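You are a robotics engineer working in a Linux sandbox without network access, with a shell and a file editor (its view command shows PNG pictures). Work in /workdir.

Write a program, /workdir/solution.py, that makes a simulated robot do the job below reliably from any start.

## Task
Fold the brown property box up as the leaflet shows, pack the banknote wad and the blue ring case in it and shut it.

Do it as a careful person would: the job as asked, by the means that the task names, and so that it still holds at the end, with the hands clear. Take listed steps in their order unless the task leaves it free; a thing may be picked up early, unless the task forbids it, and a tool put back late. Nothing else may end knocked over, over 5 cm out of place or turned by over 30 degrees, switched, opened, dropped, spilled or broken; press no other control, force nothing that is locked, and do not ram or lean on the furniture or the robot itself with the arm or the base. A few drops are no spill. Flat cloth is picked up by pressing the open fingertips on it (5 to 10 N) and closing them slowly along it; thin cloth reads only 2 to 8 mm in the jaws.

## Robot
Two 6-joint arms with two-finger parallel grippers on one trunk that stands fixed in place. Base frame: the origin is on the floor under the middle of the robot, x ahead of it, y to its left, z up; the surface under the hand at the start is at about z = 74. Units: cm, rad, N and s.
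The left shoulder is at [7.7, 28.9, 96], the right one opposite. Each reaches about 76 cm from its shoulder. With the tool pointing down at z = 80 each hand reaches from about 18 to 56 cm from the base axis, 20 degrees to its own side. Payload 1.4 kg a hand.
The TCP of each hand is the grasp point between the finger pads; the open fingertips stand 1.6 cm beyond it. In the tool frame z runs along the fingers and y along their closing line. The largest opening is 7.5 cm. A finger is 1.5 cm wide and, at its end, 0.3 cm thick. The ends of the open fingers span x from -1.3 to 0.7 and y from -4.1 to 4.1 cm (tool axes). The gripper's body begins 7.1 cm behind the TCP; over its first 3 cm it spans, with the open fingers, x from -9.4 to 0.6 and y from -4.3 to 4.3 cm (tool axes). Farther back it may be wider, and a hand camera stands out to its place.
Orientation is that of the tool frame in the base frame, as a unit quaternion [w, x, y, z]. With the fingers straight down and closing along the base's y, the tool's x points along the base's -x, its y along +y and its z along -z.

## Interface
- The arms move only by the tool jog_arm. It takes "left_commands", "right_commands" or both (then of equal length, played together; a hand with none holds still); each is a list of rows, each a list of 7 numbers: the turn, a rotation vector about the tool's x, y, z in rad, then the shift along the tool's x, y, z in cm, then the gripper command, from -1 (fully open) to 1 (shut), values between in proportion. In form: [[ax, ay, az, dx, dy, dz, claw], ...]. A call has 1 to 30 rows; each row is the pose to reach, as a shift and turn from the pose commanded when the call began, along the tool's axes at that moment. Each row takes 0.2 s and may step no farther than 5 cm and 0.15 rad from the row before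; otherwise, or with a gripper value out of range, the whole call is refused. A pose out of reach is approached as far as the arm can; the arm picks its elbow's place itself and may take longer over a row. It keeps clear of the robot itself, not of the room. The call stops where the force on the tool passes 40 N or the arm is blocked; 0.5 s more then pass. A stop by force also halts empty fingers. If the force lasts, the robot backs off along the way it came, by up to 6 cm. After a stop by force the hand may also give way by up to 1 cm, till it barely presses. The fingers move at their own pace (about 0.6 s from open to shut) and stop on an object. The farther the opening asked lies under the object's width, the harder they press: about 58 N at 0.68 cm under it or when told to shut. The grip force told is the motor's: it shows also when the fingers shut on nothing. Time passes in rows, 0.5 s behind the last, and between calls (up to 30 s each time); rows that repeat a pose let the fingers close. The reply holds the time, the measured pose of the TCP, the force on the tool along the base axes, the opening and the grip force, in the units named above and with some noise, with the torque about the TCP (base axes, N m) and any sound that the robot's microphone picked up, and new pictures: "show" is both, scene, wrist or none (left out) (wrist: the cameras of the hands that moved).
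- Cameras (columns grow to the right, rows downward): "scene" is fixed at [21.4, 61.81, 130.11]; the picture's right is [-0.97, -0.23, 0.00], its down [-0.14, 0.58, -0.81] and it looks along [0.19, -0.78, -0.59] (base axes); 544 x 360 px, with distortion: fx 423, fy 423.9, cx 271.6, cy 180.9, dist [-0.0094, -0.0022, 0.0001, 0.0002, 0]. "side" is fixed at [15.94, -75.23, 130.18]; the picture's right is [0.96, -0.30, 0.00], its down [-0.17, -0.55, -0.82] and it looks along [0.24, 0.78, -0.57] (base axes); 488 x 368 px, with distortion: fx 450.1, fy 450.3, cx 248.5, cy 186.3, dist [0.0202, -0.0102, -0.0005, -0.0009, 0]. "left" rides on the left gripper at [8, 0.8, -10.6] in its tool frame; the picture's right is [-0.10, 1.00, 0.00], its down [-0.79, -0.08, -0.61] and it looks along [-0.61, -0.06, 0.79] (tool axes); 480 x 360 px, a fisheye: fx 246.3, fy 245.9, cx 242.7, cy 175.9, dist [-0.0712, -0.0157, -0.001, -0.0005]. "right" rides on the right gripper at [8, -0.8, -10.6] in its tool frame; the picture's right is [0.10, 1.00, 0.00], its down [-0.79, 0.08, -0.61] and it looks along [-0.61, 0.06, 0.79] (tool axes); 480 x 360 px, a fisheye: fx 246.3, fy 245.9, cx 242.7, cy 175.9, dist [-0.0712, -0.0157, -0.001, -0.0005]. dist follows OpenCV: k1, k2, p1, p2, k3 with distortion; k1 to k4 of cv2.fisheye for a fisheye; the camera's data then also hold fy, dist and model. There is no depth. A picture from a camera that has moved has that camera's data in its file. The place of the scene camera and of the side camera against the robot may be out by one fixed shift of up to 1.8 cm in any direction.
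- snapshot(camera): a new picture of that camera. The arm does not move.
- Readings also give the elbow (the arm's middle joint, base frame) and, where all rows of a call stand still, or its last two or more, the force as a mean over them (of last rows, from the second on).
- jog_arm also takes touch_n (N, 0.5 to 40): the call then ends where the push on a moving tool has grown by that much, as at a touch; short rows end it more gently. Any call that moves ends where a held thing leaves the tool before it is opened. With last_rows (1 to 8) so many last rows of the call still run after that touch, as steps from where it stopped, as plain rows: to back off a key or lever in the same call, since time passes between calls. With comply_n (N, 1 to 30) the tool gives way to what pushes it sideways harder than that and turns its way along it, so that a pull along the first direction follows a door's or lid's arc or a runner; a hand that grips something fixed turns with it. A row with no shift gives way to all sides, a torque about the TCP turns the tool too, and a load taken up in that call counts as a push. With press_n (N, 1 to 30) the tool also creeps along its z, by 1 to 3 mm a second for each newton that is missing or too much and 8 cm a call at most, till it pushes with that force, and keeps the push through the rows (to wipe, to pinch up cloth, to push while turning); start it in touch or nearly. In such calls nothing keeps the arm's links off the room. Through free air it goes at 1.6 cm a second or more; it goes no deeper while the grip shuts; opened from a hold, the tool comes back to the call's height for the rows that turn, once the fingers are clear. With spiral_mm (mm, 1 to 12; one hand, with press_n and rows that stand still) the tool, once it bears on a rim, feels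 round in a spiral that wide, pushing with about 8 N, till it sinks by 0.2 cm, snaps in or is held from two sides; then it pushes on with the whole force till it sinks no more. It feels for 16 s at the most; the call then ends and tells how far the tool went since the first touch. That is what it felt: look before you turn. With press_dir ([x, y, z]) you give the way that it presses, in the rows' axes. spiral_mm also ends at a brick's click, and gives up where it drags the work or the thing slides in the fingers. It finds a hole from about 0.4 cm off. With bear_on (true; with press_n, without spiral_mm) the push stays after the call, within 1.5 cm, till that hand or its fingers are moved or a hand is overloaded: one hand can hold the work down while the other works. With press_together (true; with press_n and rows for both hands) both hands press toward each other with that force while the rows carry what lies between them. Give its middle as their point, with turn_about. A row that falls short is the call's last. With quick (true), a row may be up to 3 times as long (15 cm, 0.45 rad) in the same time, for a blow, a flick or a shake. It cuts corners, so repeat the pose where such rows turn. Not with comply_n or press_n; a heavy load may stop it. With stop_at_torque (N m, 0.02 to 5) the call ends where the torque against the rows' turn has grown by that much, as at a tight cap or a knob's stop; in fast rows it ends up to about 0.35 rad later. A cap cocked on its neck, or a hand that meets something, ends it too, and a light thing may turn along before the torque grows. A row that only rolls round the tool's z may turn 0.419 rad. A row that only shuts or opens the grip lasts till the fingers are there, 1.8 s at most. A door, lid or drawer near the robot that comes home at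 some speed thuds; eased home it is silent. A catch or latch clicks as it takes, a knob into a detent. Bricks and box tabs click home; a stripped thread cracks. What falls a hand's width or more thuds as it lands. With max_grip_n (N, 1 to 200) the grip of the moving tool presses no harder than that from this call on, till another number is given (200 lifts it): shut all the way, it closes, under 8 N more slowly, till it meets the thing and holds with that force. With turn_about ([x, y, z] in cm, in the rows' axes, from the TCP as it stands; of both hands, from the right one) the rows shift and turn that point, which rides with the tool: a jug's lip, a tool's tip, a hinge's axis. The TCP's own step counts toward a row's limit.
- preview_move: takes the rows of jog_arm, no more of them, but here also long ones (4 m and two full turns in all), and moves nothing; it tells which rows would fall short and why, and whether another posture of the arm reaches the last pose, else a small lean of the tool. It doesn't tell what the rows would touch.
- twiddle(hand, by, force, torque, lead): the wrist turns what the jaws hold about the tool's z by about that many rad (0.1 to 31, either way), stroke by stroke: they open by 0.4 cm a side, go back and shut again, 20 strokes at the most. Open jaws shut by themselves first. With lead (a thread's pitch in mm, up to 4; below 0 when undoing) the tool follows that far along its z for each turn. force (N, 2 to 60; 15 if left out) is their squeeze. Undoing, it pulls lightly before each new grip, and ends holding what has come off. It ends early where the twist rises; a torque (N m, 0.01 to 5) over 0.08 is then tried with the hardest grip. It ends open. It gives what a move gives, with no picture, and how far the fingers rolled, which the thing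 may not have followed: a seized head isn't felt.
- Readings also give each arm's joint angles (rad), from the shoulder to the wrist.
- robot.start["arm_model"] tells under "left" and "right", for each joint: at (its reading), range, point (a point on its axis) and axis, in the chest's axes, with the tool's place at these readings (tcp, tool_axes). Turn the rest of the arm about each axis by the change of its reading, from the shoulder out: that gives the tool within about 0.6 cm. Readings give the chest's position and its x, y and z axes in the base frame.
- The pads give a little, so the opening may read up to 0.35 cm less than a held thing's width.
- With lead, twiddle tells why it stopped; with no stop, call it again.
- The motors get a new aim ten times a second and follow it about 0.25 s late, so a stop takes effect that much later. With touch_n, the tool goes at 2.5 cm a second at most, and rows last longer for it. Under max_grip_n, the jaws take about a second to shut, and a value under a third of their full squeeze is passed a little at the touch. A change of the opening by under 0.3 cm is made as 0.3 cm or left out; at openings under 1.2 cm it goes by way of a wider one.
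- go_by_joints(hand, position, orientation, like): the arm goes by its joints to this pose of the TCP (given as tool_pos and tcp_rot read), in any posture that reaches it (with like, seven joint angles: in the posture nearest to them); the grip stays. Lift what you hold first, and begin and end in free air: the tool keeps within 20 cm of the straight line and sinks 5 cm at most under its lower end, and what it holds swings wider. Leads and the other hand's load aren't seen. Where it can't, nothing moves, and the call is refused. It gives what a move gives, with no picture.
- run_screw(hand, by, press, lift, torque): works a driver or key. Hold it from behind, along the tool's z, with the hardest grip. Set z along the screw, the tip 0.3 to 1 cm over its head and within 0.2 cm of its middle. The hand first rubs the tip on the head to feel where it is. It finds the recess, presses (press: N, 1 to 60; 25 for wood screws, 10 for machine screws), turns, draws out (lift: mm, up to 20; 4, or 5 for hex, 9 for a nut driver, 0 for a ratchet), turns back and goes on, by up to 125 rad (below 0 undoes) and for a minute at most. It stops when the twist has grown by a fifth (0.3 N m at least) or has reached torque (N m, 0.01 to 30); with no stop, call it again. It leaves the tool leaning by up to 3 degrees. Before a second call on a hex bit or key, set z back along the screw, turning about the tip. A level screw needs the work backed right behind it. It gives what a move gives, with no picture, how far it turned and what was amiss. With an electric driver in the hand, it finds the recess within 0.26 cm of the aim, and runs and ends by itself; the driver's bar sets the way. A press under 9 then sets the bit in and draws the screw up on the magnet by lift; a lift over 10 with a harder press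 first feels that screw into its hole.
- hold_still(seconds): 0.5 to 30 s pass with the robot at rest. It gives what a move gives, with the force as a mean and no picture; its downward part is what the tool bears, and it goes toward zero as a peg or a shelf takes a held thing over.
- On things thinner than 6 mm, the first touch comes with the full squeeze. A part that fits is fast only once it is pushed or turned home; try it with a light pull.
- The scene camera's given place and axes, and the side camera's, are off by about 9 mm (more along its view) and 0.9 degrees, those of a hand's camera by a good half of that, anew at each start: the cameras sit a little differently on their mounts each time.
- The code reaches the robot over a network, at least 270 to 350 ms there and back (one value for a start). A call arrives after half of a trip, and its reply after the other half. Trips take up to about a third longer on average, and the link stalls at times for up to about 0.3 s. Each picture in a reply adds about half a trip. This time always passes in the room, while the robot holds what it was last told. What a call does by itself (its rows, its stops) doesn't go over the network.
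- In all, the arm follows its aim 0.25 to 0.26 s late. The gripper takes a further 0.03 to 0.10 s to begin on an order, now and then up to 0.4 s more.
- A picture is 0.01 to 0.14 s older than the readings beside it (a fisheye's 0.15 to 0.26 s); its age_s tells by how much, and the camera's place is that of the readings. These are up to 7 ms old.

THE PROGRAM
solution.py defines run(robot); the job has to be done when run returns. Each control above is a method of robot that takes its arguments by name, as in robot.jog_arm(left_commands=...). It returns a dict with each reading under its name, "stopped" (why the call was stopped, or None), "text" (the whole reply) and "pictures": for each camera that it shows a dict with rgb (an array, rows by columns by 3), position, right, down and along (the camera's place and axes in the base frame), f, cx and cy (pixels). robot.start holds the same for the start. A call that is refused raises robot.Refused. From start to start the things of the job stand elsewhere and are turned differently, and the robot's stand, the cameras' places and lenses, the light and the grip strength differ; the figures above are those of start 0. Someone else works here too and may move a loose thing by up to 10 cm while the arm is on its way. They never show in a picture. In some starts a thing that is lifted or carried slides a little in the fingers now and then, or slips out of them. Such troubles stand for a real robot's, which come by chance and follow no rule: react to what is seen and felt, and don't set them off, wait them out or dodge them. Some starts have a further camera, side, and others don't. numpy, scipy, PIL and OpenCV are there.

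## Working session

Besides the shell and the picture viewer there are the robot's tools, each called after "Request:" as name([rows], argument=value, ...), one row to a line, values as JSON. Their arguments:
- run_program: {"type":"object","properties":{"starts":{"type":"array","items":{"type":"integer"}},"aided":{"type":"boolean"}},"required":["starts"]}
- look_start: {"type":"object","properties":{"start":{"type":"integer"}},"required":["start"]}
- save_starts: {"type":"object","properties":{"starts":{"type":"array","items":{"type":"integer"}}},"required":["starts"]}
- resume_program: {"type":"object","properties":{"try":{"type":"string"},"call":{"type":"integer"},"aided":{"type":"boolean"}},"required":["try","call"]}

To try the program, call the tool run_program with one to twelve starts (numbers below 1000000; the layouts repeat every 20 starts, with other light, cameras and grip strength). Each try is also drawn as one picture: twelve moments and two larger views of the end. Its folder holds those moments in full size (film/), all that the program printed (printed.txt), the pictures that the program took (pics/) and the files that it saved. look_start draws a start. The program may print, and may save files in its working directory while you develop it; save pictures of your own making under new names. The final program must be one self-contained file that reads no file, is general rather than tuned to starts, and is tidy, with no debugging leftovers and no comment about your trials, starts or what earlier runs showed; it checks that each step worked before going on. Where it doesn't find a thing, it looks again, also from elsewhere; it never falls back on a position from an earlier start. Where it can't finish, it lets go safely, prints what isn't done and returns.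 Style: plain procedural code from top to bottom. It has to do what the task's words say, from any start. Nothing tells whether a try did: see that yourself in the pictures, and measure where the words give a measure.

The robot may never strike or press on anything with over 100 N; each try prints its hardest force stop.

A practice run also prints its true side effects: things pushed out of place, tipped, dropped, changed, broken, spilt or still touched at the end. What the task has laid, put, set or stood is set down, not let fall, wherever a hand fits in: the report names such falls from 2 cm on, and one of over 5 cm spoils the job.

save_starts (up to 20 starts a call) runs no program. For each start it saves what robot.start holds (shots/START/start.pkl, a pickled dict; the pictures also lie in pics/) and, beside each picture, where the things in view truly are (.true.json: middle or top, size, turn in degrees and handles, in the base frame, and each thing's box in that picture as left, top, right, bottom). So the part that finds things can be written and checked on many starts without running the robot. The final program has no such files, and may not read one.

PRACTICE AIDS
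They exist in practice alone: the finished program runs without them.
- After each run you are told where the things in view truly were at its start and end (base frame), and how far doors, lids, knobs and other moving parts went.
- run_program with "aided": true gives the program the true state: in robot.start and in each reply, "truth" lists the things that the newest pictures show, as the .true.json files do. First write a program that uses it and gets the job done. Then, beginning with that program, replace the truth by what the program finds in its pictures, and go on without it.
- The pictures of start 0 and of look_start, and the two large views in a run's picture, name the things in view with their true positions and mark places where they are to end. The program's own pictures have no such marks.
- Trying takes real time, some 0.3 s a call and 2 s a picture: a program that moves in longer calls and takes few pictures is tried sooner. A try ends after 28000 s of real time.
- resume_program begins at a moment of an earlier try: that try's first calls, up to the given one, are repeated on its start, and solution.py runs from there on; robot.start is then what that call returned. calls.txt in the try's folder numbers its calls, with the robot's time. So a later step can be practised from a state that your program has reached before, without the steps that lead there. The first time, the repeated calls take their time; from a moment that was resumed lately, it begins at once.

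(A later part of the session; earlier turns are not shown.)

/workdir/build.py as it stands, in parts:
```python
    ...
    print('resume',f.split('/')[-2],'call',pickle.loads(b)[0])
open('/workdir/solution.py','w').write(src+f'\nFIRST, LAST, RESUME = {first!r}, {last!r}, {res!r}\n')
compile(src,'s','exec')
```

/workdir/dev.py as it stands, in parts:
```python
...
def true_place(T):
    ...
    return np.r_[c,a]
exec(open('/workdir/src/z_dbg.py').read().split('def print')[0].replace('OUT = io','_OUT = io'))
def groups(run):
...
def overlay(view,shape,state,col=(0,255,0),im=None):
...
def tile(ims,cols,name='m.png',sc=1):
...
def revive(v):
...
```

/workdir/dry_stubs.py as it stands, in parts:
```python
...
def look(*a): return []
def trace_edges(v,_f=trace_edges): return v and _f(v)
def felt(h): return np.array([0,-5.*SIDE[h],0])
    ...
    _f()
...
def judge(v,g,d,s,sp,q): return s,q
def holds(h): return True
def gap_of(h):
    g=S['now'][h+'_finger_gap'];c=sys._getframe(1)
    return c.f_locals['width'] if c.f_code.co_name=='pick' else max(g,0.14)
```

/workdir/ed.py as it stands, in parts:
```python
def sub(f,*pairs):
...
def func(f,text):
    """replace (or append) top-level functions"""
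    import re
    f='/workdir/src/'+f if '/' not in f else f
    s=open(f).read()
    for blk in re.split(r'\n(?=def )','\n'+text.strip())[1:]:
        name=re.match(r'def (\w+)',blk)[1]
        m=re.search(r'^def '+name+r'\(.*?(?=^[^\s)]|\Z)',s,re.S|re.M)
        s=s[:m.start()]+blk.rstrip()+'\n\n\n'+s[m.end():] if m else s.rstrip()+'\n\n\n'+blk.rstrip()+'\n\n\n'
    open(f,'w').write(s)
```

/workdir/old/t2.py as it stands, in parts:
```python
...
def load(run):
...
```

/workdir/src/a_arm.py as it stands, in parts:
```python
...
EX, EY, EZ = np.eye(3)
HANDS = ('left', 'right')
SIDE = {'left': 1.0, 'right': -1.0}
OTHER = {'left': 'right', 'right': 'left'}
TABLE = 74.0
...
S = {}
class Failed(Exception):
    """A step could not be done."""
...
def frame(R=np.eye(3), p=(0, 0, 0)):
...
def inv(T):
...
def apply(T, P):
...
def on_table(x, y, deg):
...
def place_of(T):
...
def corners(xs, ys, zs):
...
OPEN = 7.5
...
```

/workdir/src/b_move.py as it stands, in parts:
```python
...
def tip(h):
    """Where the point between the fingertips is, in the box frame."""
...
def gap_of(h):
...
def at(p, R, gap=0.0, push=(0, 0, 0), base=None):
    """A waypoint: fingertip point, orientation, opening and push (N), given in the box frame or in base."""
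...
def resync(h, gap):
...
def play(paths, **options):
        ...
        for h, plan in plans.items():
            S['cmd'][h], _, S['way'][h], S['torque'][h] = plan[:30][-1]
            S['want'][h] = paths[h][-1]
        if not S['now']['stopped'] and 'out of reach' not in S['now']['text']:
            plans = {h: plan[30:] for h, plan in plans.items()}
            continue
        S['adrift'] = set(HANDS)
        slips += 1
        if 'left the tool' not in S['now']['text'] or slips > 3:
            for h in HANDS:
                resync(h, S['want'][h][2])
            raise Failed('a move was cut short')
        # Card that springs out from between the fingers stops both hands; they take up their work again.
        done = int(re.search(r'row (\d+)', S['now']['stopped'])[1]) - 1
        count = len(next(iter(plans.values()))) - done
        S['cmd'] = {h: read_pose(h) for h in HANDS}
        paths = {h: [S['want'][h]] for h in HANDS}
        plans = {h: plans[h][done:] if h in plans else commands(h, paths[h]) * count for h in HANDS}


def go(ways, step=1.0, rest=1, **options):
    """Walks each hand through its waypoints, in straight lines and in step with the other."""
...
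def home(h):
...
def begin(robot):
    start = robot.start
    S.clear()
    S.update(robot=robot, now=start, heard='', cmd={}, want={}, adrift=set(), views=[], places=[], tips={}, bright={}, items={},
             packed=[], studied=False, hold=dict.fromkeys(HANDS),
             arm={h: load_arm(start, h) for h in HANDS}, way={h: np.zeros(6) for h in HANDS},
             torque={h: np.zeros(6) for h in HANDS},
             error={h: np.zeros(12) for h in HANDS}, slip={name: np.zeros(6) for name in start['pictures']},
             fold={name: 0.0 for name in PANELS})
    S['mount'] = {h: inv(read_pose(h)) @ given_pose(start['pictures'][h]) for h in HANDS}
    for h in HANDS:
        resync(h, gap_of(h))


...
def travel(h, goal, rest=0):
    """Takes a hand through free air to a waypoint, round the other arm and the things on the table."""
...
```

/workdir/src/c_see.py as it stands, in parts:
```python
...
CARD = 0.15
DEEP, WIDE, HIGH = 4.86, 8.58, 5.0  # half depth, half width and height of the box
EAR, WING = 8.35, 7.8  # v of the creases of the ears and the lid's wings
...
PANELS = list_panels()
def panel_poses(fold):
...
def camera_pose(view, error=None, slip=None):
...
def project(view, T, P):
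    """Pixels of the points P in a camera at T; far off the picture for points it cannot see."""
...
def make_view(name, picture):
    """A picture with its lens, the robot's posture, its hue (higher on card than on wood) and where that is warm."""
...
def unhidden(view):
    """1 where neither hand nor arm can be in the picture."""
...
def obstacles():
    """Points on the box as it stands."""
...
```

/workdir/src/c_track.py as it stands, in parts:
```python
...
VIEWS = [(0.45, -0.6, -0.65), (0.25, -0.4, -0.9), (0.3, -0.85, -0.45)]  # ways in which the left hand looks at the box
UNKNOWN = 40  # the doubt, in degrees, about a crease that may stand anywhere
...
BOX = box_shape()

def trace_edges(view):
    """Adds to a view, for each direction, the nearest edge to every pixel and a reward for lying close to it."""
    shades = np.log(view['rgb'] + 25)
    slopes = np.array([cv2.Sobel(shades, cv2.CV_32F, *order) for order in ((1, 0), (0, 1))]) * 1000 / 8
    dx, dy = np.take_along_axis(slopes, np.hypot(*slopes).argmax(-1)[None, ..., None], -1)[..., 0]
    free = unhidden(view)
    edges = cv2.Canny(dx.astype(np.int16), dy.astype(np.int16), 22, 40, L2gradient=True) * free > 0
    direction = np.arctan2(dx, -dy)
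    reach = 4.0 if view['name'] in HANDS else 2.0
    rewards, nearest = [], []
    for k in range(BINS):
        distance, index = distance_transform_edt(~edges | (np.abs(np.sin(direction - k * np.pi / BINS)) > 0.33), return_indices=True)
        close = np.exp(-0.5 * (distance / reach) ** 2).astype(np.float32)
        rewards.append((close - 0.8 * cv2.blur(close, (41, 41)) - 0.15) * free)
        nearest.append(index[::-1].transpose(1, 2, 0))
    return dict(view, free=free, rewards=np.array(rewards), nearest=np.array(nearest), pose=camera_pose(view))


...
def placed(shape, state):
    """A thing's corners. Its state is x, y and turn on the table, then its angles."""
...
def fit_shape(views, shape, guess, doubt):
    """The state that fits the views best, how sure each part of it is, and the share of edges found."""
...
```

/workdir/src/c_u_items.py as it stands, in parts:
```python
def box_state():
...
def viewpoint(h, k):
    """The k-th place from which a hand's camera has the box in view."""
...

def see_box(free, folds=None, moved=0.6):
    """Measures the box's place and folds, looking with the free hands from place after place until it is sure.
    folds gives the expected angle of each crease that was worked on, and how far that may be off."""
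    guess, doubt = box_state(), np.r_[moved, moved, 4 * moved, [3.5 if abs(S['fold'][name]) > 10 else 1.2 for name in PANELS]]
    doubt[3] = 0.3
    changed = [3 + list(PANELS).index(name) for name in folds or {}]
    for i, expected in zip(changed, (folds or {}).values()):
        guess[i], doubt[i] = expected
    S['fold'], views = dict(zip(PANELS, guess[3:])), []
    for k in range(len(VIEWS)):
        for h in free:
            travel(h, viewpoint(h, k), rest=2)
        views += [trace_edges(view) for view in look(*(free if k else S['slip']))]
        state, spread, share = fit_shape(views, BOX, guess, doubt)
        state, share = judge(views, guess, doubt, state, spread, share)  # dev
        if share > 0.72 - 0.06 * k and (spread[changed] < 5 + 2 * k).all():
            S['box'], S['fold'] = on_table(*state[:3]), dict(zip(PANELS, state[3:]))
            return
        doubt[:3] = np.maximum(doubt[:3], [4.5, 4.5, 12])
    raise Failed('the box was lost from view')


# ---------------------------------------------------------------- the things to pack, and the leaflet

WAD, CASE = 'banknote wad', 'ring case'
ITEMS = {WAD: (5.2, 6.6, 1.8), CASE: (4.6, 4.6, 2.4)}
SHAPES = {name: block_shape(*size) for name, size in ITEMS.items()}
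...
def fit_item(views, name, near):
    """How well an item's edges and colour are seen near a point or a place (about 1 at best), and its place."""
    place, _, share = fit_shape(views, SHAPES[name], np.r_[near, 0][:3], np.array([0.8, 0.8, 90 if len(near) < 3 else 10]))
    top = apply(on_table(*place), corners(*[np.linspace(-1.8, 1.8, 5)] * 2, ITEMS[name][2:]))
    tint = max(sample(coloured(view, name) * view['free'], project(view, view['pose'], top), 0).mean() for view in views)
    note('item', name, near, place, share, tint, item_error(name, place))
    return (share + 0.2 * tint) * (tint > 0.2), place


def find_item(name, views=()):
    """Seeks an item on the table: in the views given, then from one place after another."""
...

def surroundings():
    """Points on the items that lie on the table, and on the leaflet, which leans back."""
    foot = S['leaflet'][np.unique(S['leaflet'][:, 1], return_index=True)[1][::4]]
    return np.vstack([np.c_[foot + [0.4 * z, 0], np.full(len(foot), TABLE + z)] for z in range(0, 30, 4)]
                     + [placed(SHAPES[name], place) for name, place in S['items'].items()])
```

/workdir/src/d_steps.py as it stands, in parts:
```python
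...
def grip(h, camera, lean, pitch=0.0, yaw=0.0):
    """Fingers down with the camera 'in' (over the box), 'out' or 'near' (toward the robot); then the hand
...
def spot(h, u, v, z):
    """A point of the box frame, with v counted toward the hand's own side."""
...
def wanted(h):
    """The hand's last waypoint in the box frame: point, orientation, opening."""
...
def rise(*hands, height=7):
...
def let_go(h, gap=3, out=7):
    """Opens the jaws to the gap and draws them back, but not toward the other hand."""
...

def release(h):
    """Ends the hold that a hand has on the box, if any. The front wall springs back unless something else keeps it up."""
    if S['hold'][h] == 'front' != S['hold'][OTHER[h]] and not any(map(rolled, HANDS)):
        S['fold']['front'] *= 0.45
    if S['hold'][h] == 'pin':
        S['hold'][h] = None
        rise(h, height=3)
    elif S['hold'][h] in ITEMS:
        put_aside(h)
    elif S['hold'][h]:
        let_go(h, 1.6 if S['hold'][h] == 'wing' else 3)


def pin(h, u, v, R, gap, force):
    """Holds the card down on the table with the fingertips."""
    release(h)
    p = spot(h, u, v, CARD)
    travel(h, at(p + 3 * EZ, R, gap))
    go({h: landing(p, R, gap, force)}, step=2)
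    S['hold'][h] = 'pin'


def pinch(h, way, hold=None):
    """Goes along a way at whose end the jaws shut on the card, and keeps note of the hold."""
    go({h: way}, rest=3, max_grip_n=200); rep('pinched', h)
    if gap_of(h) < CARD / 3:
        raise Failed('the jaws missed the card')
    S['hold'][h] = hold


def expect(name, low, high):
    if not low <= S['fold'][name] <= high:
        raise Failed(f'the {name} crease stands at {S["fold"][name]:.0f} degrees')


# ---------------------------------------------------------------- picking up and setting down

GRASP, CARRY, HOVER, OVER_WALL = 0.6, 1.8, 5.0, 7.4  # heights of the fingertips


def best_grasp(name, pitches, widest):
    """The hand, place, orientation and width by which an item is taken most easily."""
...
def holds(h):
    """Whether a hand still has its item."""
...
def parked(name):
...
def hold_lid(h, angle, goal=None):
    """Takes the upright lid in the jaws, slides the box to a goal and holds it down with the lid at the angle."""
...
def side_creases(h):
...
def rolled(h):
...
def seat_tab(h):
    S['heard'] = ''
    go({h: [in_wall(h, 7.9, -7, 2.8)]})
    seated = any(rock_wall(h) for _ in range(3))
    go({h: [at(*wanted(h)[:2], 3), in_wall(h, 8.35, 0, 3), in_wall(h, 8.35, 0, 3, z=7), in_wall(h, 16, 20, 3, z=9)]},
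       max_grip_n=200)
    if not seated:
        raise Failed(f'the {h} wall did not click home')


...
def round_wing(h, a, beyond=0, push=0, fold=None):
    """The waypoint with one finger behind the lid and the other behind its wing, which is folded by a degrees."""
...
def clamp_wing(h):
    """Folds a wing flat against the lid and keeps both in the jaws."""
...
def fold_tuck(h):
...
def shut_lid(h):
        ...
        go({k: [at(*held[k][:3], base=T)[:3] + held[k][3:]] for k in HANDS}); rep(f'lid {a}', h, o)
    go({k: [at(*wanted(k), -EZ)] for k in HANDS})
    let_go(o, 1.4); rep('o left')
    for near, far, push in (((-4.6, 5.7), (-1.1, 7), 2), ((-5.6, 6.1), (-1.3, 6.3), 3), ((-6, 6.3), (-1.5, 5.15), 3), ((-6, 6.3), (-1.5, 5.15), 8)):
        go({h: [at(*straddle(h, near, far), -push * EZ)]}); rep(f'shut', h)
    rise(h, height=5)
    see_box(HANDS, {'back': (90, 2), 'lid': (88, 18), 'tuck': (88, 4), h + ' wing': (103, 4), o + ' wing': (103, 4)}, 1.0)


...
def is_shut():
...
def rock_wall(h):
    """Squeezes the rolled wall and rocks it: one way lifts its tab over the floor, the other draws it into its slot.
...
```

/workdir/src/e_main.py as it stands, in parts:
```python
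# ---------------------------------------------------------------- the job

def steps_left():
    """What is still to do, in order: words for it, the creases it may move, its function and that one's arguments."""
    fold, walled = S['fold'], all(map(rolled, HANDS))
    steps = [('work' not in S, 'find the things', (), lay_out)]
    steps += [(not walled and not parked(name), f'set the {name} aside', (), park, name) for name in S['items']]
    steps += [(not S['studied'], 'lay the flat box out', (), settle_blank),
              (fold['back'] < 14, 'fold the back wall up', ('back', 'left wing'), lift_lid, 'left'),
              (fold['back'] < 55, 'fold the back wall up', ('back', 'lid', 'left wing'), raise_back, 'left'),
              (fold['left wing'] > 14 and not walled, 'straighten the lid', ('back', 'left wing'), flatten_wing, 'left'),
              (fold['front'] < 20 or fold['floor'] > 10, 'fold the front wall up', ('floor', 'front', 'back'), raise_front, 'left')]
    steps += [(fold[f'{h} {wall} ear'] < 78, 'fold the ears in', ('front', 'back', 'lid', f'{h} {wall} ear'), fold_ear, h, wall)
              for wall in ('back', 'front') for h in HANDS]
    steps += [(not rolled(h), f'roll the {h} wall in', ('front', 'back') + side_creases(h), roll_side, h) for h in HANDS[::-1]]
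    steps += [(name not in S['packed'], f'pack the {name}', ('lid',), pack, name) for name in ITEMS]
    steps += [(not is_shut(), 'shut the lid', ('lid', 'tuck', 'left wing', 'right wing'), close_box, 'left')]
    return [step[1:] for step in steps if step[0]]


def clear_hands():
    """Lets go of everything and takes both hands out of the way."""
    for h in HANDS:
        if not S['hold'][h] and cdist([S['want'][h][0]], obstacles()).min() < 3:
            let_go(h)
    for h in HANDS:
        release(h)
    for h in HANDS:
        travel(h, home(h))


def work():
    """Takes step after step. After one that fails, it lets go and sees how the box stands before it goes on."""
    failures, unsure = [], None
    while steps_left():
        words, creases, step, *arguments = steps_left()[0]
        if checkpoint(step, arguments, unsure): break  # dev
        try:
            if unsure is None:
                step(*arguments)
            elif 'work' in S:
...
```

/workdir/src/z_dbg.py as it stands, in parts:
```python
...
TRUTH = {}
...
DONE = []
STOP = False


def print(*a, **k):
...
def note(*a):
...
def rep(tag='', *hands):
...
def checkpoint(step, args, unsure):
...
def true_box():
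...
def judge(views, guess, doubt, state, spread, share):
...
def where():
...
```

```bash
cd /workdir && export OMP_NUM_THREADS=1 OPENBLAS_NUM_THREADS=1; python3 tr.py 072_start31 374 386 | cut -c1-230; cat > mkitem.py <<'E'
# caches single hand views with an item near the fingertips: cache/item_RUN.pkl = [(call, name, kind, view, state, true place (gauge corrected), truth)]
from dev import *
import glob,os
for run in sorted(glob.glob('runs/*')):
    name=run.split('/')[1]
    if name<'069' or os.path.exists(f'cache/item_{name}.pkl') or not os.path.exists(run+'/log.pkl'): continue
    L=pickle.load(open(run+'/log.pkl','rb'));c0=min(pickle.load(open(f,'rb'))[0] for f in glob.glob(run+'/ck_*.pkl'))
    fs=sorted((f for f in glob.glob(run+'/pics/*.png') if '/000_' not in f),key=lambda f:int(f.split('/')[-1].split('_')[0]));fs=fs[len(fs)-sum(len(e['pics']) for e in L):]
    k=0;out=[];T={}
    for i,e in enumerate(L):
        T.update({t['name']:t for t in e.get('truth') or []})
        for n in e['pics']:
            f=fs[k];k+=1
            if n not in HANDS or L[i-1]['pics'] or i+1==len(L) or 'brown property box' not in T: continue
            st=pickle.loads(e['S']);S.clear();S.update(st)
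            if 'work' not in S: continue
            for nm,key in ((WAD,WAD),(CASE,'blue ring case')):
                t=T.get(key);p=apply(S['box'],tip(n))
                if t and np.hypot(*p[:2]-t['centre'][:2])<7.5 and p[2]<TABLE+12.8:
                    g=S['gauge'] if 'gauge' in S else place_of(S['box'])-true_place(T)
                    tp=true_place(T);true=place_of(on_table(*tp+g)@inv(on_table(*tp))@on_table(*t['centre'][:2],t['yaw']))
                    c=json.load(open(f[:-3]+'json'));c['rgb']=np.zeros((4,4,3))
                    kind='held' if S['hold'][n] else 'in' if np.abs(apply(inv(S['box']),t['centre'])[:2]).max()<7 else 'table'
                    out.append((c0+i+1,nm,kind,{**{a:x for a,x in make_view(n,c).items() if a not in('rgb','hue','warm','wood')},'file':f},st,true,t))
    pickle.dump(out,open(f'cache/item_{name}.pkl','wb'))
E
python3 mkitem.py; cat > _t.py <<'E'
from dev import *
import dev,glob
dev.note=lambda *a:None;dev.item_error=lambda *a:0
ims=[];sizes=set()
for r in sorted(glob.glob('cache/item_*')):
    for c,nm,kind,v,st,true,t in pickle.load(open(r,'rb')):
        sizes.add((nm[0],tuple(t['size'])))
        if ('072_start31' in r or '072_start34' in r) and st['studied'] and (nm==WAD or '34' in r) and c not in(394,):
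            S.clear();S.update(st);v=trace_edges(revive(v));sc,pl=fit_item([v],nm,true);print(r[11:-4],c,nm,kind,round(sc,2),pl-true)
            ims.append(overlay(v,SHAPES[nm],pl,(0,0,255),overlay(v,SHAPES[nm],true))[40:260,110:370] if kind!='held' else v['rgb'][40:260,110:370,::-1].astype(np.uint8))
print(sorted(sizes));tile(ims,5)
E
python3 _t.py
```

```text
374 l [-1.98  8.06  0.94] g0.89 F[ 0.4 -6.8 10. ] r [-4.46 -3.88  2.68] g0.15 F[ 0.7 -1.2 14.3] [38.0, -0.7, 74.3] -91.0 2 {'LFE': 89.4, 'LOW': 89.3, 'LIW': 98.2, 'LWT': 80.9, 'FW': 88.6, 'LBE': 89.4, 'RIW': 92.9, 'RWT': 86.3, 'RO
375 l [-2.13  8.12  0.81] g0.55 F[-1.9  2.6  8. ] r [-4.53 -3.84  2.62] g0.15 F[ 0.7 -0.4 11.2] [38.0, -0.7, 74.1] -91.0 0 {'LIW': 89.3, 'LWT': 91.3, 'BW': 88.2}
376 l [-1.54 15.75  8.94] g2.98 F[ 4.1 -2.2 -1.1] r [-4.53 -3.84  2.62] g0.15 F[-0.9 -1.1 13.4] [37.9, -0.7, 74.2] -91.0 1 {'FW': 88.8, 'LWT': 90.3, 'LLW': 7.7, 'BW': 89.2}
377 l [-5.31  9.57 14.55] g7.5 F[ 3.4 -0.7  0.3] r [-4.53 -3.84  2.62] g0.15 F[ 0.6 -0.7 13. ] [37.9, -0.7, 74.2] -91.0 2 {'L': -5.6}
378 l [-5.38  9.41 14.82] g7.5 F[ 3.7 -0.2 -0.2] r [-4.53 -3.84  2.62] g0.15 F[ 0.4 -0.1 12.3] [37.9, -0.7, 74.2] -91.0 2 {}
383 l [-5.23  9.49 14.82] g7.5 F[ 3.4  0.1 -1.1] r [-5.1  -8.85  7.68] g2.94 F[-0.7  0.9 -2.7] [37.9, -0.7, 74.1] -91.0 0 {}
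384 l [-8.36 31.67 14.97] g7.5 F[-3.2 -1.3 -3.7] r [-5.1  -8.85  7.68] g2.94 F[-1.   1.4 -2.8] [37.9, -0.7, 74.1] -91.0 0 {}
385 l [-8.36 31.67 14.97] g7.5 F[-3.7 -0.5 -0.8] r [ -8.42 -30.34  15.29] g7.5 F[ 2.5  1.5 -1.7] [37.9, -0.7, 74.1] -91.0 0 {}
386 l [-8.36 31.67 14.97] g7.5 F[-3.5 -1.3 -1.9] r [ -8.39 -30.49  15.32] g7.5 F[ 1.7  2.  -1.3] [37.9, -0.7, 74.1] -91.0 0 {}
072_start31 388 banknote wad table 0.96 [0.47 0.15 2.12]
072_start31 402 banknote wad table 0.92 [ 0.58  0.14 -0.07]
072_start31 415 banknote wad held 0.0 [-0.06 -0.41  2.36]
072_start31 420 banknote wad in 0.0 [-0.15 -0.12  1.26]
072_start31 438 banknote wad held 0.85 [-0.05 -0.02 -0.07]
072_start31 443 banknote wad in 0.82 [-0.75  0.01  0.18]
072_start34 363 banknote wad table 0.0 [-0.03  0.06 -3.56]
072_start34 376 banknote wad held 0.0 [2.02 1.61 1.43]
072_start34 381 banknote wad in 0.0 [ 1.31 -0.14  1.55]
072_start34 386 ring case table 0.99 [-0.05  0.22 -0.03]
072_start34 399 banknote wad held 0.81 [ 0.06  0.05 -1.86]
072_start34 399 ring case held 0.0 [ 0.28 -0.45 -8.92]
072_start34 404 banknote wad in 0.86 [ 0.35 -0.09 -7.39]
072_start34 404 ring case in 0.82 [0.02 1.19 8.01]
[('b', (5.2, 6.6, 1.8)), ('r', (4.6, 4.6, 2.4))]
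```

View /workdir/m.png

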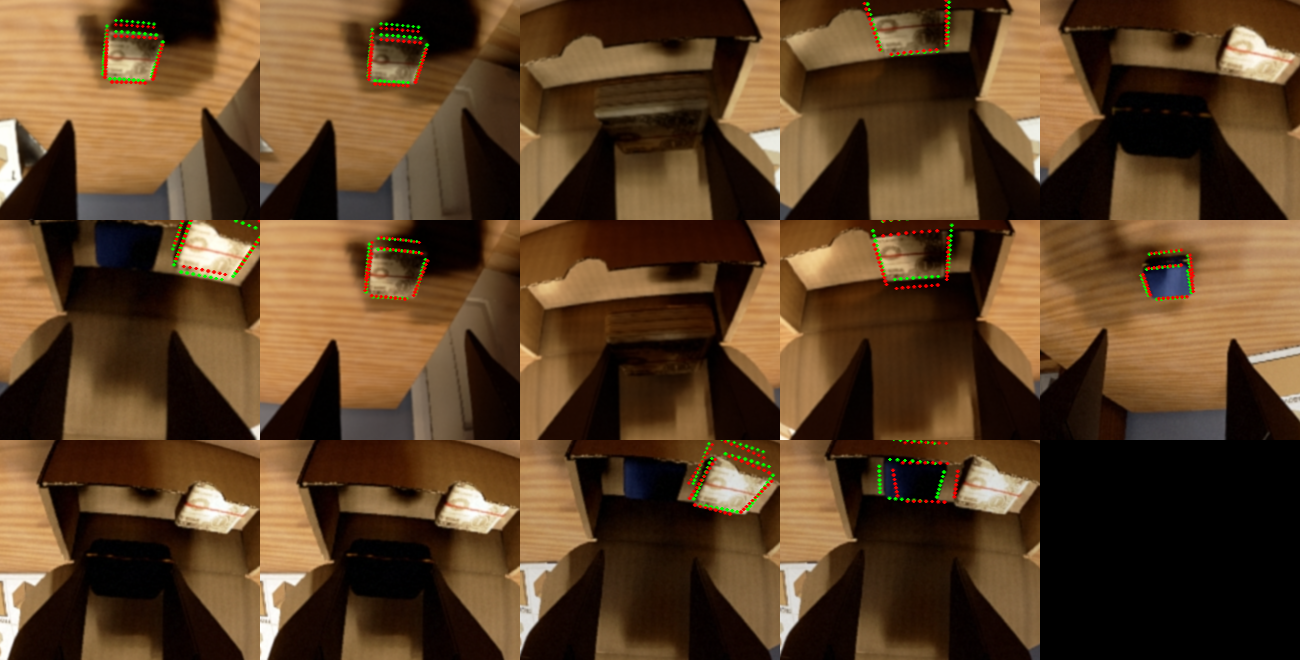

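```bash
cd /workdir && export OMP_NUM_THREADS=1 OPENBLAS_NUM_THREADS=1; cat > _e.py <<'E'
from ed import *
sub('c_u_items.py',"return (share + 0.2 * tint) * (tint > 0.2), place","return share + 0.2 * tint, place")
E
python3 _e.py; cat > _t.py <<'E'
from dev import *
import dev,glob
dev.note=lambda *a:None;dev.item_error=lambda *a:0
R={}
rng=np.random.default_rng(0)
for r in sorted(glob.glob('cache/item_*')):
    for c,nm,kind,v,st,true,t in pickle.load(open(r,'rb')):
        if kind!='table' or nm not in st['items'] or np.hypot(*(st['items'][nm]-true)[:2])>2: continue
        S.clear();S.update(st);v=trace_edges(revive(v));sc,pl=fit_item([v],nm,S['items'][nm])
        e=pl-true;e[2]=(e[2]+45)%90-45
        off=[fit_item([v],nm,true+[d*np.cos(a),d*np.sin(a),rng.normal()*15]) for d in (4,6,9) for a in [rng.random()*6.28]]
        R.setdefault(nm,[]).append([sc,*e,*[s*(np.hypot(*(p-pl)[:2])>.7) for s,p in off]])
for n in R: print(n,len(R[n]));print(np.percentile(R[n],[0,5,50,95,100],axis=0))
E
python3 _t.py
```

```text
banknote wad 42
[[ 0.8  -0.35 -0.18 -2.01  0.31  0.28  0.13]
 [ 0.84 -0.24 -0.09 -1.2   0.39  0.32  0.16]
 [ 0.92 -0.07  0.11  0.2   0.54  0.46  0.44]
 [ 1.02  0.48  0.24  1.51  0.67  0.67  0.6 ]
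 [ 1.04  0.55  0.27  2.17  0.69  0.72  0.71]]
ring case 27
[[ 0.84 -0.56 -0.18 -1.91  0.28  0.28  0.19]
 [ 0.92 -0.48 -0.13 -1.53  0.29  0.32  0.2 ]
 [ 0.98 -0.18  0.02 -0.56  0.5   0.42  0.39]
 [ 1.03  0.09  0.25  0.6   0.67  0.6   0.59]
 [ 1.04  0.22  0.27  1.3   0.7   0.64  0.68]]
```

```bash
cd /workdir && export OMP_NUM_THREADS=1 OPENBLAS_NUM_THREADS=1; cat > _e.py <<'E'
from ed import *
sub('b_move.py',"""        if 'left the tool' not in S['now']['text'] or slips > 3:
            for h in HANDS:
                resync(h, S['want'][h][2])
            raise Failed('a move was cut short')
""","""        slipped = 'left the tool' in S['now']['text']
        dropped = [h for h in plans if slipped and S['hold'][h] in ITEMS]
        if dropped or not slipped or slips > 3:
            S['hold'].update(dict.fromkeys(dropped))
            for h in HANDS:
                resync(h, S['want'][h][2])
            raise Failed('it slipped from the fingers' if slipped else 'a move was cut short')
""")
sub('c_track.py',"def trace_edges(view):","def trace_edges(view, mask=1):","free = unhidden(view)\n","free = unhidden(view) * mask\n")
func('c_track.py','''
def see_box(free, folds=None, moved=0.6):
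    """Measures the box's place and folds, looking with the free hands from place after place until it is sure.
    folds gives the expected angle of each crease that was worked on, and how far that may be off."""
    guess, doubt = box_state(), np.r_[moved, moved, 4 * moved, [3.5 if abs(S['fold'][name]) > 10 else 1.2 for name in PANELS]]
    doubt[3] = 0.3
    changed = [3 + list(PANELS).index(name) for name in folds or {}]
    for i, expected in zip(changed, (folds or {}).values()):
        guess[i], doubt[i] = expected
    S['fold'], views = dict(zip(PANELS, guess[3:])), []
    for k in range(len(VIEWS)):
        for h in free:
            travel(h, viewpoint(h, k), rest=2)
        views += [trace_edges(view) for view in look(*(free if k else S['slip']))]
        if UNKNOWN in doubt and not k:
            continue
        state, spread, share = fit_shape(views, BOX, guess, doubt)
        state, share = judge(views, guess, doubt, state, spread, share)  # dev
        if share < 0.72 - 0.06 * k:
            doubt[:3] = np.maximum(doubt[:3], [4.5, 4.5, 12])
        elif UNKNOWN in doubt or (spread[changed] < 5 + 2 * k).all():
            S['box'], S['fold'] = on_table(*state[:3]), dict(zip(PANELS, state[3:]))
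            return
    raise Failed('the box was lost from view')
''')
sub('c_u_items.py',"def surroundings():",'''def mouth(view):
    """1 where the picture shows the inside of the open box."""
    pixels = project(view, camera_pose(view), apply(S['box'], corners((-DEEP, DEEP), (-WING, WING), (HIGH,))))
    return cv2.fillConvexPoly(np.zeros(view['hue'].shape, np.uint8), cv2.convexHull(pixels.round().astype(np.int32)), 1)


def find_dropped(name):
    """Seeks an item that slipped from the fingers: in the box, where it may stay, and then on the table."""
    if all(map(rolled, HANDS)):
        for h in HANDS:
            travel(h, viewpoint(h, 1), rest=2)
        views = [trace_edges(view, mouth(view)) for view in look(*S['slip'])]
        score, place = max((fit_item(views, name, apply(S['box'], v * EY)[:2]) for v in (-3.5, 0, 3.5)), key=lambda fit: fit[0])
        if score > 0.85:
            S['packed'][name] = place_of(inv(S['box']) @ on_table(*place))
            return
    find_item(name)


def surroundings():''')
sub('b_move.py',"packed=[]","packed={}")
func('d_steps.py','''
def release(h):
    """Ends the hold that a hand has, if any. The front wall springs back unless something else keeps it up."""
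    if S['hold'][h] == 'front' != S['hold'][OTHER[h]] and not any(map(rolled, HANDS)):
        S['fold']['front'] *= 0.45
    if S['hold'][h] == 'pin':
        S['hold'][h] = None
        rise(h, height=3)
    elif S['hold'][h] in ITEMS:
        put_aside(h)
    elif S['hold'][h]:
        let_go(h, 1.6 if S['hold'][h] == 'wing' else 3)


def carry(h, way, step=2):
    """Moves the item that a hand holds, and makes sure before and after that it is still in the fingers."""
    if gap_of(h) > 1.3:
        go({h: way}, step=step)
    if gap_of(h) <= 1.3:
        S['hold'][h] = None
        raise Failed('it slipped from the fingers')


def look_at_item(name):
    """Looks at an item from close by, and seeks it anew if it is not where it was. Tells whether it was there."""
    x, y, _ = S['items'][name]
    h = 'left' if y > 0 else 'right'
    dx, dy, _ = [x, y, 0] - S['arm'][h]['point'][0]
    back, pitch = (np.interp(np.hypot(dx, dy), [51, 65], ends) for ends in ((5, 12), (25, 55)))
    travel(h, at([-back, 0, 12], grip(h, 'near', 0, pitch), OPEN, base=on_table(x, y, np.degrees(np.arctan2(dy, dx)))), rest=2)
    score, place = fit_item([trace_edges(look(h)[0])], name, S['items'][name])
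    if score > 0.77:
        S['items'][name] = place
        return True
    find_item(name)
    return np.hypot(*S['items'][name][:2] - [x, y]) < 1


def pick(name, pitches=(33,), widest=6):
    """Takes an item by its sides and lifts it a little. Gives the hand."""
    for _ in range(6):
        if not look_at_item(name):
            continue
        h, base, S['grasp'], width = best_grasp(name, pitches, widest)
        over, on = (at(z * EZ, S['grasp'], OPEN, base=base) for z in (HOVER, GRASP))
        travel(h, over)
        go({h: [on]})
        go({h: [at(GRASP * EZ, S['grasp'], base=base)]}, rest=5, max_grip_n=20); rep('grip', h)
        if abs(gap_of(h) - width) < 0.4 and tip(h)[2] < GRASP + 0.5:
            S['hold'][h] = name
            del S['items'][name]
            carry(h, [at(CARRY * EZ, S['grasp'], base=base)], 1)
            return h
        go({h: [on, over]}, step=2, max_grip_n=200)
        find_item(name)
    raise Failed(f'the {name} could not be picked up')


def set_down(h, base, height):
    """Lowers what the hand holds, lets go of it and rises."""
    carry(h, [at(GRASP * EZ, S['grasp'], base=base)], 1); rep('down', h)
    if tip(h)[2] > GRASP + 1.2:
        raise Failed('it came down on something')
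    gap = min(gap_of(h) + 0.8, OPEN)
    S['hold'][h] = None
    go({h: [at(GRASP * EZ, S['grasp'], gap, base=base)]}, rest=3)
    go({h: [at(height * EZ, S['grasp'], gap, base=base)]}, step=2, max_grip_n=200)


def put_aside(h):
    """Sets the item that a hand holds where the hands do not pass while they fold the box."""
    name, narrow = S['hold'][h], gap_of(h) < 6
    goal = on_table(45, SIDE[h] * 39.5, 0 if narrow else -SIDE[h] * 45)
    p, R, _ = wanted(h)
    if all(map(rolled, HANDS)) and abs(p[1]) < 14:
        carry(h, [at(q, R) for q in ((p[0], p[1], OVER_WALL), spot(h, -1, 18, OVER_WALL), spot(h, -1, 18, CARRY))])
    carry(h, [at(CARRY * EZ, S['grasp'], base=goal)])
    set_down(h, goal, HOVER)
    S['items'][name] = place_of(goal) + [0, 0, 90 * narrow]


def park(name):
    h = pick(name, (0, 15, 33, 45), 7)
    put_aside(h)
    look_at_item(name)
    travel(h, home(h))
    if not parked(name):
        raise Failed(f'the {name} is not where it was set down')


def free_berth(h):
    """Where (v) an item goes: in the hand's own half of the box, or in the middle of the room beside the other item."""
    for name, place in S['packed'].items():
        taken = placed(SHAPES[name], place)[:, 1]
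        return (taken.min() - 6.9) / 2 if place[1] > 0 else (taken.max() + 6.9) / 2
    return SIDE[h] * 2.9


def pack(name):
    clear_hands()
    h = pick(name)
    v = free_berth(h)
    carry(h, [at(spot(h, -1, 18, CARRY), S['grasp'])])
    see_box([OTHER[h]])
    travel(OTHER[h], home(OTHER[h]))
    carry(h, [at(p, S['grasp']) for p in (spot(h, -1, 18, OVER_WALL), (-1, v, OVER_WALL), (0, v, OVER_WALL - 0.4))])
    inject('over', h)  # dev
    set_down(h, S['box'] @ frame(p=(0.1, v, 0)), 9)
    note('packed', true_item(name))
    S['packed'][name] = np.array([0.1, v, 90])
    travel(h, home(h))


def in_wall(h, v, lean, gap, push=0, z=1.1):
    """The waypoint with the jaws round a side wall, or over it."""
    return at(spot(h, -1.3 - z / 6, v, z), grip(h, 'near', lean, 16), gap, -push * EZ)


def clamp_wings():
    """Clamps wings that were folded before, both at once so that the box stays put."""
    first = min(S['fold'][h + ' wing'] for h in HANDS) - 25
    for h in HANDS:
        travel(h, at(*round_wing(h, first / 2, 3.5)))
    go({h: [at(*round_wing(h, a, push=push)) for a, push in zip(np.linspace(first, 160, 6), (0, 1, 2, 2, 2, 2))] for h in HANDS}, step=0.5)
    go({h: [at(*round_wing(h, 178)[:2])] for h in HANDS}, rest=5, max_grip_n=20); rep('clamped', *HANDS)
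    S['hold'] = dict.fromkeys(HANDS, 'wing')


def fold_wings(h):
    """Folds both wings in and the lid half way; the other hand keeps its wing clamped."""
    o = OTHER[h]
    if S['fold'][o + ' wing'] > 40:
        clamp_wings()
    else:
        hold_lid(o, 88, S['work'])
        clamp_wing(h)
        go({h: [at(*wanted(h), -10 * EZ)]})
        release(o)
        see_box([o], {h + ' wing': (170, 3), 'lid': (0, 8)})
        clamp_wing(o)
    lids = np.linspace(S['fold']['lid'], 45, 5)[1:]
    go({k: [at(*round_wing(k, 178, fold={'back': 90, 'lid': lid})[:2], 0, -3 * EZ) for lid in lids] for k in HANDS}, max_grip_n=200); rep('lid', *HANDS)
    let_go(h, 1.8)
    see_box([h], {h + ' wing': (103, 12), o + ' wing': (170, 3), 'lid': (45, 10)}, 1.0)
    expect(h + ' wing', 90, 130)


def press_lid(h):
    p = apply(panel_poses(S['fold'])['lid'], spot(h, DEEP + HIGH + 7.5, 0, 0))
    R = grip(h, 'out', 20, 5)
    travel(h, at(p + 3 * EZ, R))
    go({h: [at(p, R), at((p[0], 0, HIGH), R), at((p[0], 0, HIGH), R, 0, -8 * EZ)]}, step=0.5)


def close_box(h):
    if S['fold']['lid'] < 65:
        fold_wings(h)
        fold_tuck(h)
        shut_lid(h)
    else:
        travel(OTHER[h], home(OTHER[h]))
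        press_lid(h)
    S['fold'].update({'lid': 88, 'tuck': 88, 'left wing': 103, 'right wing': 103})
    rise(h, height=5)
    see_box(HANDS, {'back': (90, 2), 'lid': (88, 25), 'tuck': (88, 12)}, 1.0)
    if not is_shut():
        raise Failed('the lid stands open')
''')
s=open('src/d_steps.py').read()
import re
for n in ('holds','on_top'):
    s=re.sub(r'^def '+n+r'\(.*?(?=^[^\s)]|\Z)','',s,flags=re.S|re.M)
open('src/d_steps.py','w').write(s)
sub('d_steps.py',"""    rise(h, height=5)
    see_box(HANDS, {'back': (90, 2), 'lid': (88, 18), 'tuck': (88, 4), h + ' wing': (103, 4), o + ' wing': (103, 4)}, 1.0)
""","","""    go({k: [at(*wanted(k), -EZ)] for k in HANDS})
""","""    inject('lid', h)  # dev
    go({k: [at(*wanted(k), -EZ)] for k in HANDS})
""","""    seated = any(rock_wall(h) for _ in range(3))
""","""    inject('seat', h)  # dev
    seated = any(rock_wall(h) for _ in range(3))
""")
open('src/e_main.py','w').write('''# ---------------------------------------------------------------- the job

def steps_left():
    """What is still to do, in order: words for it, the creases it may move, its function and that one's arguments."""
    fold, walled = S['fold'], all(map(rolled, HANDS))
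    front = ('front', 'left front ear', 'right front ear')
    steps = [('work' not in S, 'find the things', (), lay_out)]
    steps += [(name not in {**S['items'], **S['packed']}, f'find the {name}', (), find_dropped, name) for name in ITEMS]
    steps += [(not walled and not parked(name), f'set the {name} aside', (), park, name) for name in S['items']]
    steps += [(not S['studied'], 'lay the flat box out', (), settle_blank),
              (fold['back'] < 14, 'lift the lid', ('back', 'left wing'), lift_lid, 'left'),
              (fold['back'] < 55, 'fold the back wall up', ('back', 'lid', 'left wing'), raise_back, 'left'),
              (fold['left wing'] > 14 and not walled, 'straighten the lid', ('back', 'left wing'), flatten_wing, 'left'),
              (fold['front'] < 20 or fold['floor'] > 10, 'fold the front wall up', ('floor', 'front', 'back'), raise_front, 'left')]
    steps += [(fold[f'{h} {wall} ear'] < 68 and fold[h + ' outer'] < 20, f'fold the {wall} ears in',
               front + ('back', 'lid', f'{h} {wall} ear'), fold_ear, h, wall) for wall in ('back', 'front') for h in HANDS]
    steps += [(not rolled(h), f'roll the {h} wall in', front + ('back',) + side_creases(h), roll_side, h) for h in HANDS[::-1]]
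    steps += [(name not in S['packed'], f'pack the {name}', ('lid',), pack, name) for name in ITEMS]
    steps += [(not is_shut(), 'shut the lid', ('lid', 'tuck', 'left wing', 'right wing'), close_box, 'left')]
    return [step[1:] for step in steps if step[0]]


def clear_hands(keep=()):
    """Lets go, but for sound holds of the kinds to keep, and takes the free hands out of the way. Gives those hands."""
    free = [h for h in HANDS if S['hold'][h] not in keep or not CARD / 3 < gap_of(h) < 3 * CARD]
    for h in free:
        if not S['hold'][h] and cdist([S['want'][h][0]], obstacles()).min() < 5:
            let_go(h)
    for h in free:
        release(h)
    for h in free:
        travel(h, home(h))
    return free


def recover(creases, keep):
    """After a step that failed, clears the hands and sees how the box stands."""
    if 'work' in S:
        free = clear_hands(keep)
        if S['studied']:
            see_box(free, {name: (S['fold'][name], UNKNOWN) for name in creases}, 2.0)


def work():
    """Takes step after step, until all are done or have failed too often."""
    failures, unsure = [], None
    while steps_left():
        words, creases, step, *arguments = steps_left()[0]
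        if checkpoint(step, arguments, unsure): break  # dev
        try:
            if unsure is None:
                step(*arguments)
            else:
                recover(unsure, ('front', 'lid') if failures.count(words) % 2 else ())
            unsure = None
        except (Failed, S['robot'].Refused) as trouble:
            print(f'Trying to {words}: {trouble}.'); note(where())
            failures.append(words)
            unsure = creases
            if failures.count(words) > 4 or len(failures) > 12:
                return


def run(robot):
    begin(robot)
    try:
        work()
    finally:
        left = dict.fromkeys(step[0] for step in steps_left())
        print('Not done: ' + ', '.join(left) + '.' if left else 'The box is folded, packed and shut.')
        for _ in range(3 if 'work' in S else 0):
            try:
                clear_hands()
                break
            except (Failed, robot.Refused) as trouble:
                print(f'Trying to clear the hands: {trouble}.')


''')
func('z_dbg.py','''
def true_item(name):
    t = TRUTH.get({WAD: WAD, CASE: 'blue ring case'}[name])
    return t and (place_of(inv(on_table(*true_box())) @ on_table(*t['centre'][:2], t['yaw'])), t['centre'][2], t.get('tilt'))


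def inject(tag, h):
    if tag in INJECT:
        INJECT.remove(tag)
        note('INJECT', tag)
        if tag != 'over': raise Failed('injected')
        name, S['hold'][h] = S['hold'][h], None
        go({h: [at(*wanted(h)[:2], 6.5)]}, rest=3)
        go({h: [at(*wanted(h)[:2], 0)]}, rest=5)
        S['hold'][h] = name
        note('fell', true_item(name))
''')
sub('z_dbg.py',"STOP = False","STOP = False\nINJECT = []")
sub('./build.py',"{res!r}\\n')","{res!r}\\nINJECT += {__import__(\"os\").environ.get(\"INJECT\",\"\").split()!r}\\n')")
sub('./dry_stubs.py',"def holds(h): return True\n","def true_item(n): return 0\nINJECT+=os.environ.get('INJECT','').split()\n","else max(g,0.14)","else 5 if c.f_code.co_name=='carry' else max(g,0.14)","def trace_edges(v,_f=trace_edges): return v and _f(v)","def trace_edges(v,m=1,_f=trace_edges): return v and _f(v)")
E
python3 _e.py; ./dry.py 45,56; INJECT="seat seat lid" ./dry.py 45,56
```

```text
room*10,arm,slab,table,hand,box,things
== 45 moves,rows [316, 2890]
The box is folded, packed and shut.
== 56 moves,rows [311, 2863]
The box is folded, packed and shut.
room*10,arm,slab,table,hand,box,things
== 45 moves,rows [201, 1907]
Trying to roll the right wall in: injected.
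Not done: roll the right wall in, roll the left wall in, pack the banknote wad, pack the ring case, shut the lid.
== 56 moves,rows [196, 1877]
Trying to roll the right wall in: injected.
Not done: roll the right wall in, roll the left wall in, pack the banknote wad, pack the ring case, shut the lid.
```

```bash
cd /workdir && ls && wc -l src/*.py && cat build.py && cat dry.py
```

```text
L
_e.py
_t.py
brief.sh
build.py
cache
cam.py
dev.py
dry.py
dry_stubs.py
ed.py
last.sh
m.png
mkfind.py
mkfit.py
mkitem.py
mont.py
old
pics
runs
shots
solution.py
src
start0
sum.sh
t.py
t2.py
tblank.py
tfind.py
tfit.py
tr.py
v
  188 src/a_arm.py
  272 src/b_move.py
  345 src/c_see.py
  203 src/c_track.py
  145 src/c_u_items.py
  747 src/d_steps.py
   78 src/e_main.py
  162 src/z_dbg.py
 2140 total
#!/usr/bin/env python3
# build.py [first] [last] [rundir]  : dev build; resumes from checkpoint 'first' of rundir, stops before 'last'
import sys,glob,base64,zlib,pickle
a=sys.argv[1:]+['-']*3;first,last,run=[None if x=='-' else x for x in a[:3]]
src=''.join(open(f).read() for f in sorted(glob.glob('/workdir/src/*.py')))
res=None
if first:
    f=(glob.glob(f'/workdir/runs/{run}/ck_{first}.pkl') or sorted(glob.glob(f'/workdir/runs/{run or ""}*/ck_{first}.pkl')))[-1];b=open(f,'rb').read();res=base64.b64encode(zlib.compress(b)).decode()
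    print('resume',f.split('/')[-2],'call',pickle.loads(b)[0])
open('/workdir/solution.py','w').write(src+f'\nFIRST, LAST, RESUME = {first!r}, {last!r}, {res!r}\nINJECT += {__import__("os").environ.get("INJECT","").split()!r}\n')
compile(src,'s','exec')
#!/usr/bin/env python3
# kinematic dry run of src/*.py: dry.py start[,start..] [laststage]   (ALL=1 lists every move)
import sys,collections,glob,pickle,os,builtins
def one(start,last):
    G={'__name__':'sol','FIRST':None,'LAST':last,'RESUME':None};exec(compile(''.join(open(f).read() for f in sorted(glob.glob('/workdir/src/*.py'))),'solution.py','exec'),G);np=G['np'];S=G['S']
    worst={};rows=[0,0]
    def play(paths,**k):
        plans={h:G['commands'](h,p) for h,p in paths.items()}
        q={h:G['joints'](h) for h in G['HANDS']}
        f=sys._getframe(1);tr=[];rows[0]+=1;rows[1]+=len(next(iter(paths.values())))
        while f.f_code.co_name not in('run','work'):
            if f.f_code.co_name not in('go','swing','<lambda>','<listcomp>'): tr.append(f'{f.f_code.co_name}:{f.f_lineno}')
            f=f.f_back
        qc={h:G['ik'](h,S['cmd'][h],q[h])[0] for h in q}
        if 'leaflet' in S: things,sur=G['obstacles'](),G['surroundings']()
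        for i,row in enumerate(zip(*paths.values())):
            for h,pt in zip(paths,row):
                q[h],room=G['posture'](h,pt,q[h]);o=G['OTHER'][h]
                qc[h]=G['ik'](h,plans[h][i][0],qc[h])[0]
                if 'leaflet' not in S or i%2 and i<len(paths[h])-1: continue
                c=np.r_[room*10,G['clearances'](h,q[h],pt[2],[G['apply'](G['true_pose'](o,q[o]),G['hand_points'](o,S['want'][o][2])),things[np.linalg.norm(things-pt[0],axis=1)>5],sur],G['balls'](o,q[o]))]
                c[[1,2,4]]=np.minimum(c[[1,2,4]],G['clearances'](h,qc[h],pt[2],[G['apply'](G['true_pose'](o,qc[o]),G['hand_points'](o,S['want'][o][2]))],G['balls'](o,qc[o]))[[0,1,3]])
                if tr[0].split(':')[0] in('pick','put_aside','set_down','pack'): c[6]=9
                if not tr[0].startswith('travel'): c[5]=9
                key=h[0]+' '+'<'.join(tr[:3] if tr[0].startswith('travel') else tr[:2]);worst[key]=np.minimum(worst.get(key,c),c)
        for h in paths:
            S['want'][h]=paths[h][-1];S['cmd'][h]=plans[h][-1][0];S['way'][h]=np.zeros(6);S['torque'][h]=np.zeros(6)
            j=np.zeros(7);j[G['LIVE']]=q[h];S['now'][h+'_joint angles']=j;S['now'][h+'_finger_gap']=paths[h][-1][2]
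        S['heard']='click'
    G['play']=play;G['checkpoint']=lambda s,a,u:u is not None or '_'.join([s.__name__]+[x[0] for x in a])==last
    exec(open('/workdir/dry_stubs.py').read(),G)
    class R: Refused=KeyError;hold_still=lambda **k:dict(S['now'],text='',pictures={})
    R.start=pickle.load(open(f'/workdir/shots/{start}/start.pkl','rb'))
    os.chdir('/tmp');G['run'](R);out=f'== {start} moves,rows {rows}\n'
    for k,c in worst.items():
        if os.environ.get('ALL') or c[0]<.3 or c[1]<0.8 or c[2]<0.8 or c[3]<-0.7 or c[4]<0.6 or c[5]<0.3 or c[6]<0.8: out+=f'{k} {c.round(1)}\n'
    return out+G['OUT'].getvalue()[-600:]
if __name__=='__main__':
    import multiprocessing as mp
    print('room*10,arm,slab,table,hand,box,things')
    for o in mp.Pool(2).starmap(one,[(int(s),(sys.argv[2:]+[None])[0]) for s in sys.argv[1].split(',')]): print(o.strip())
```

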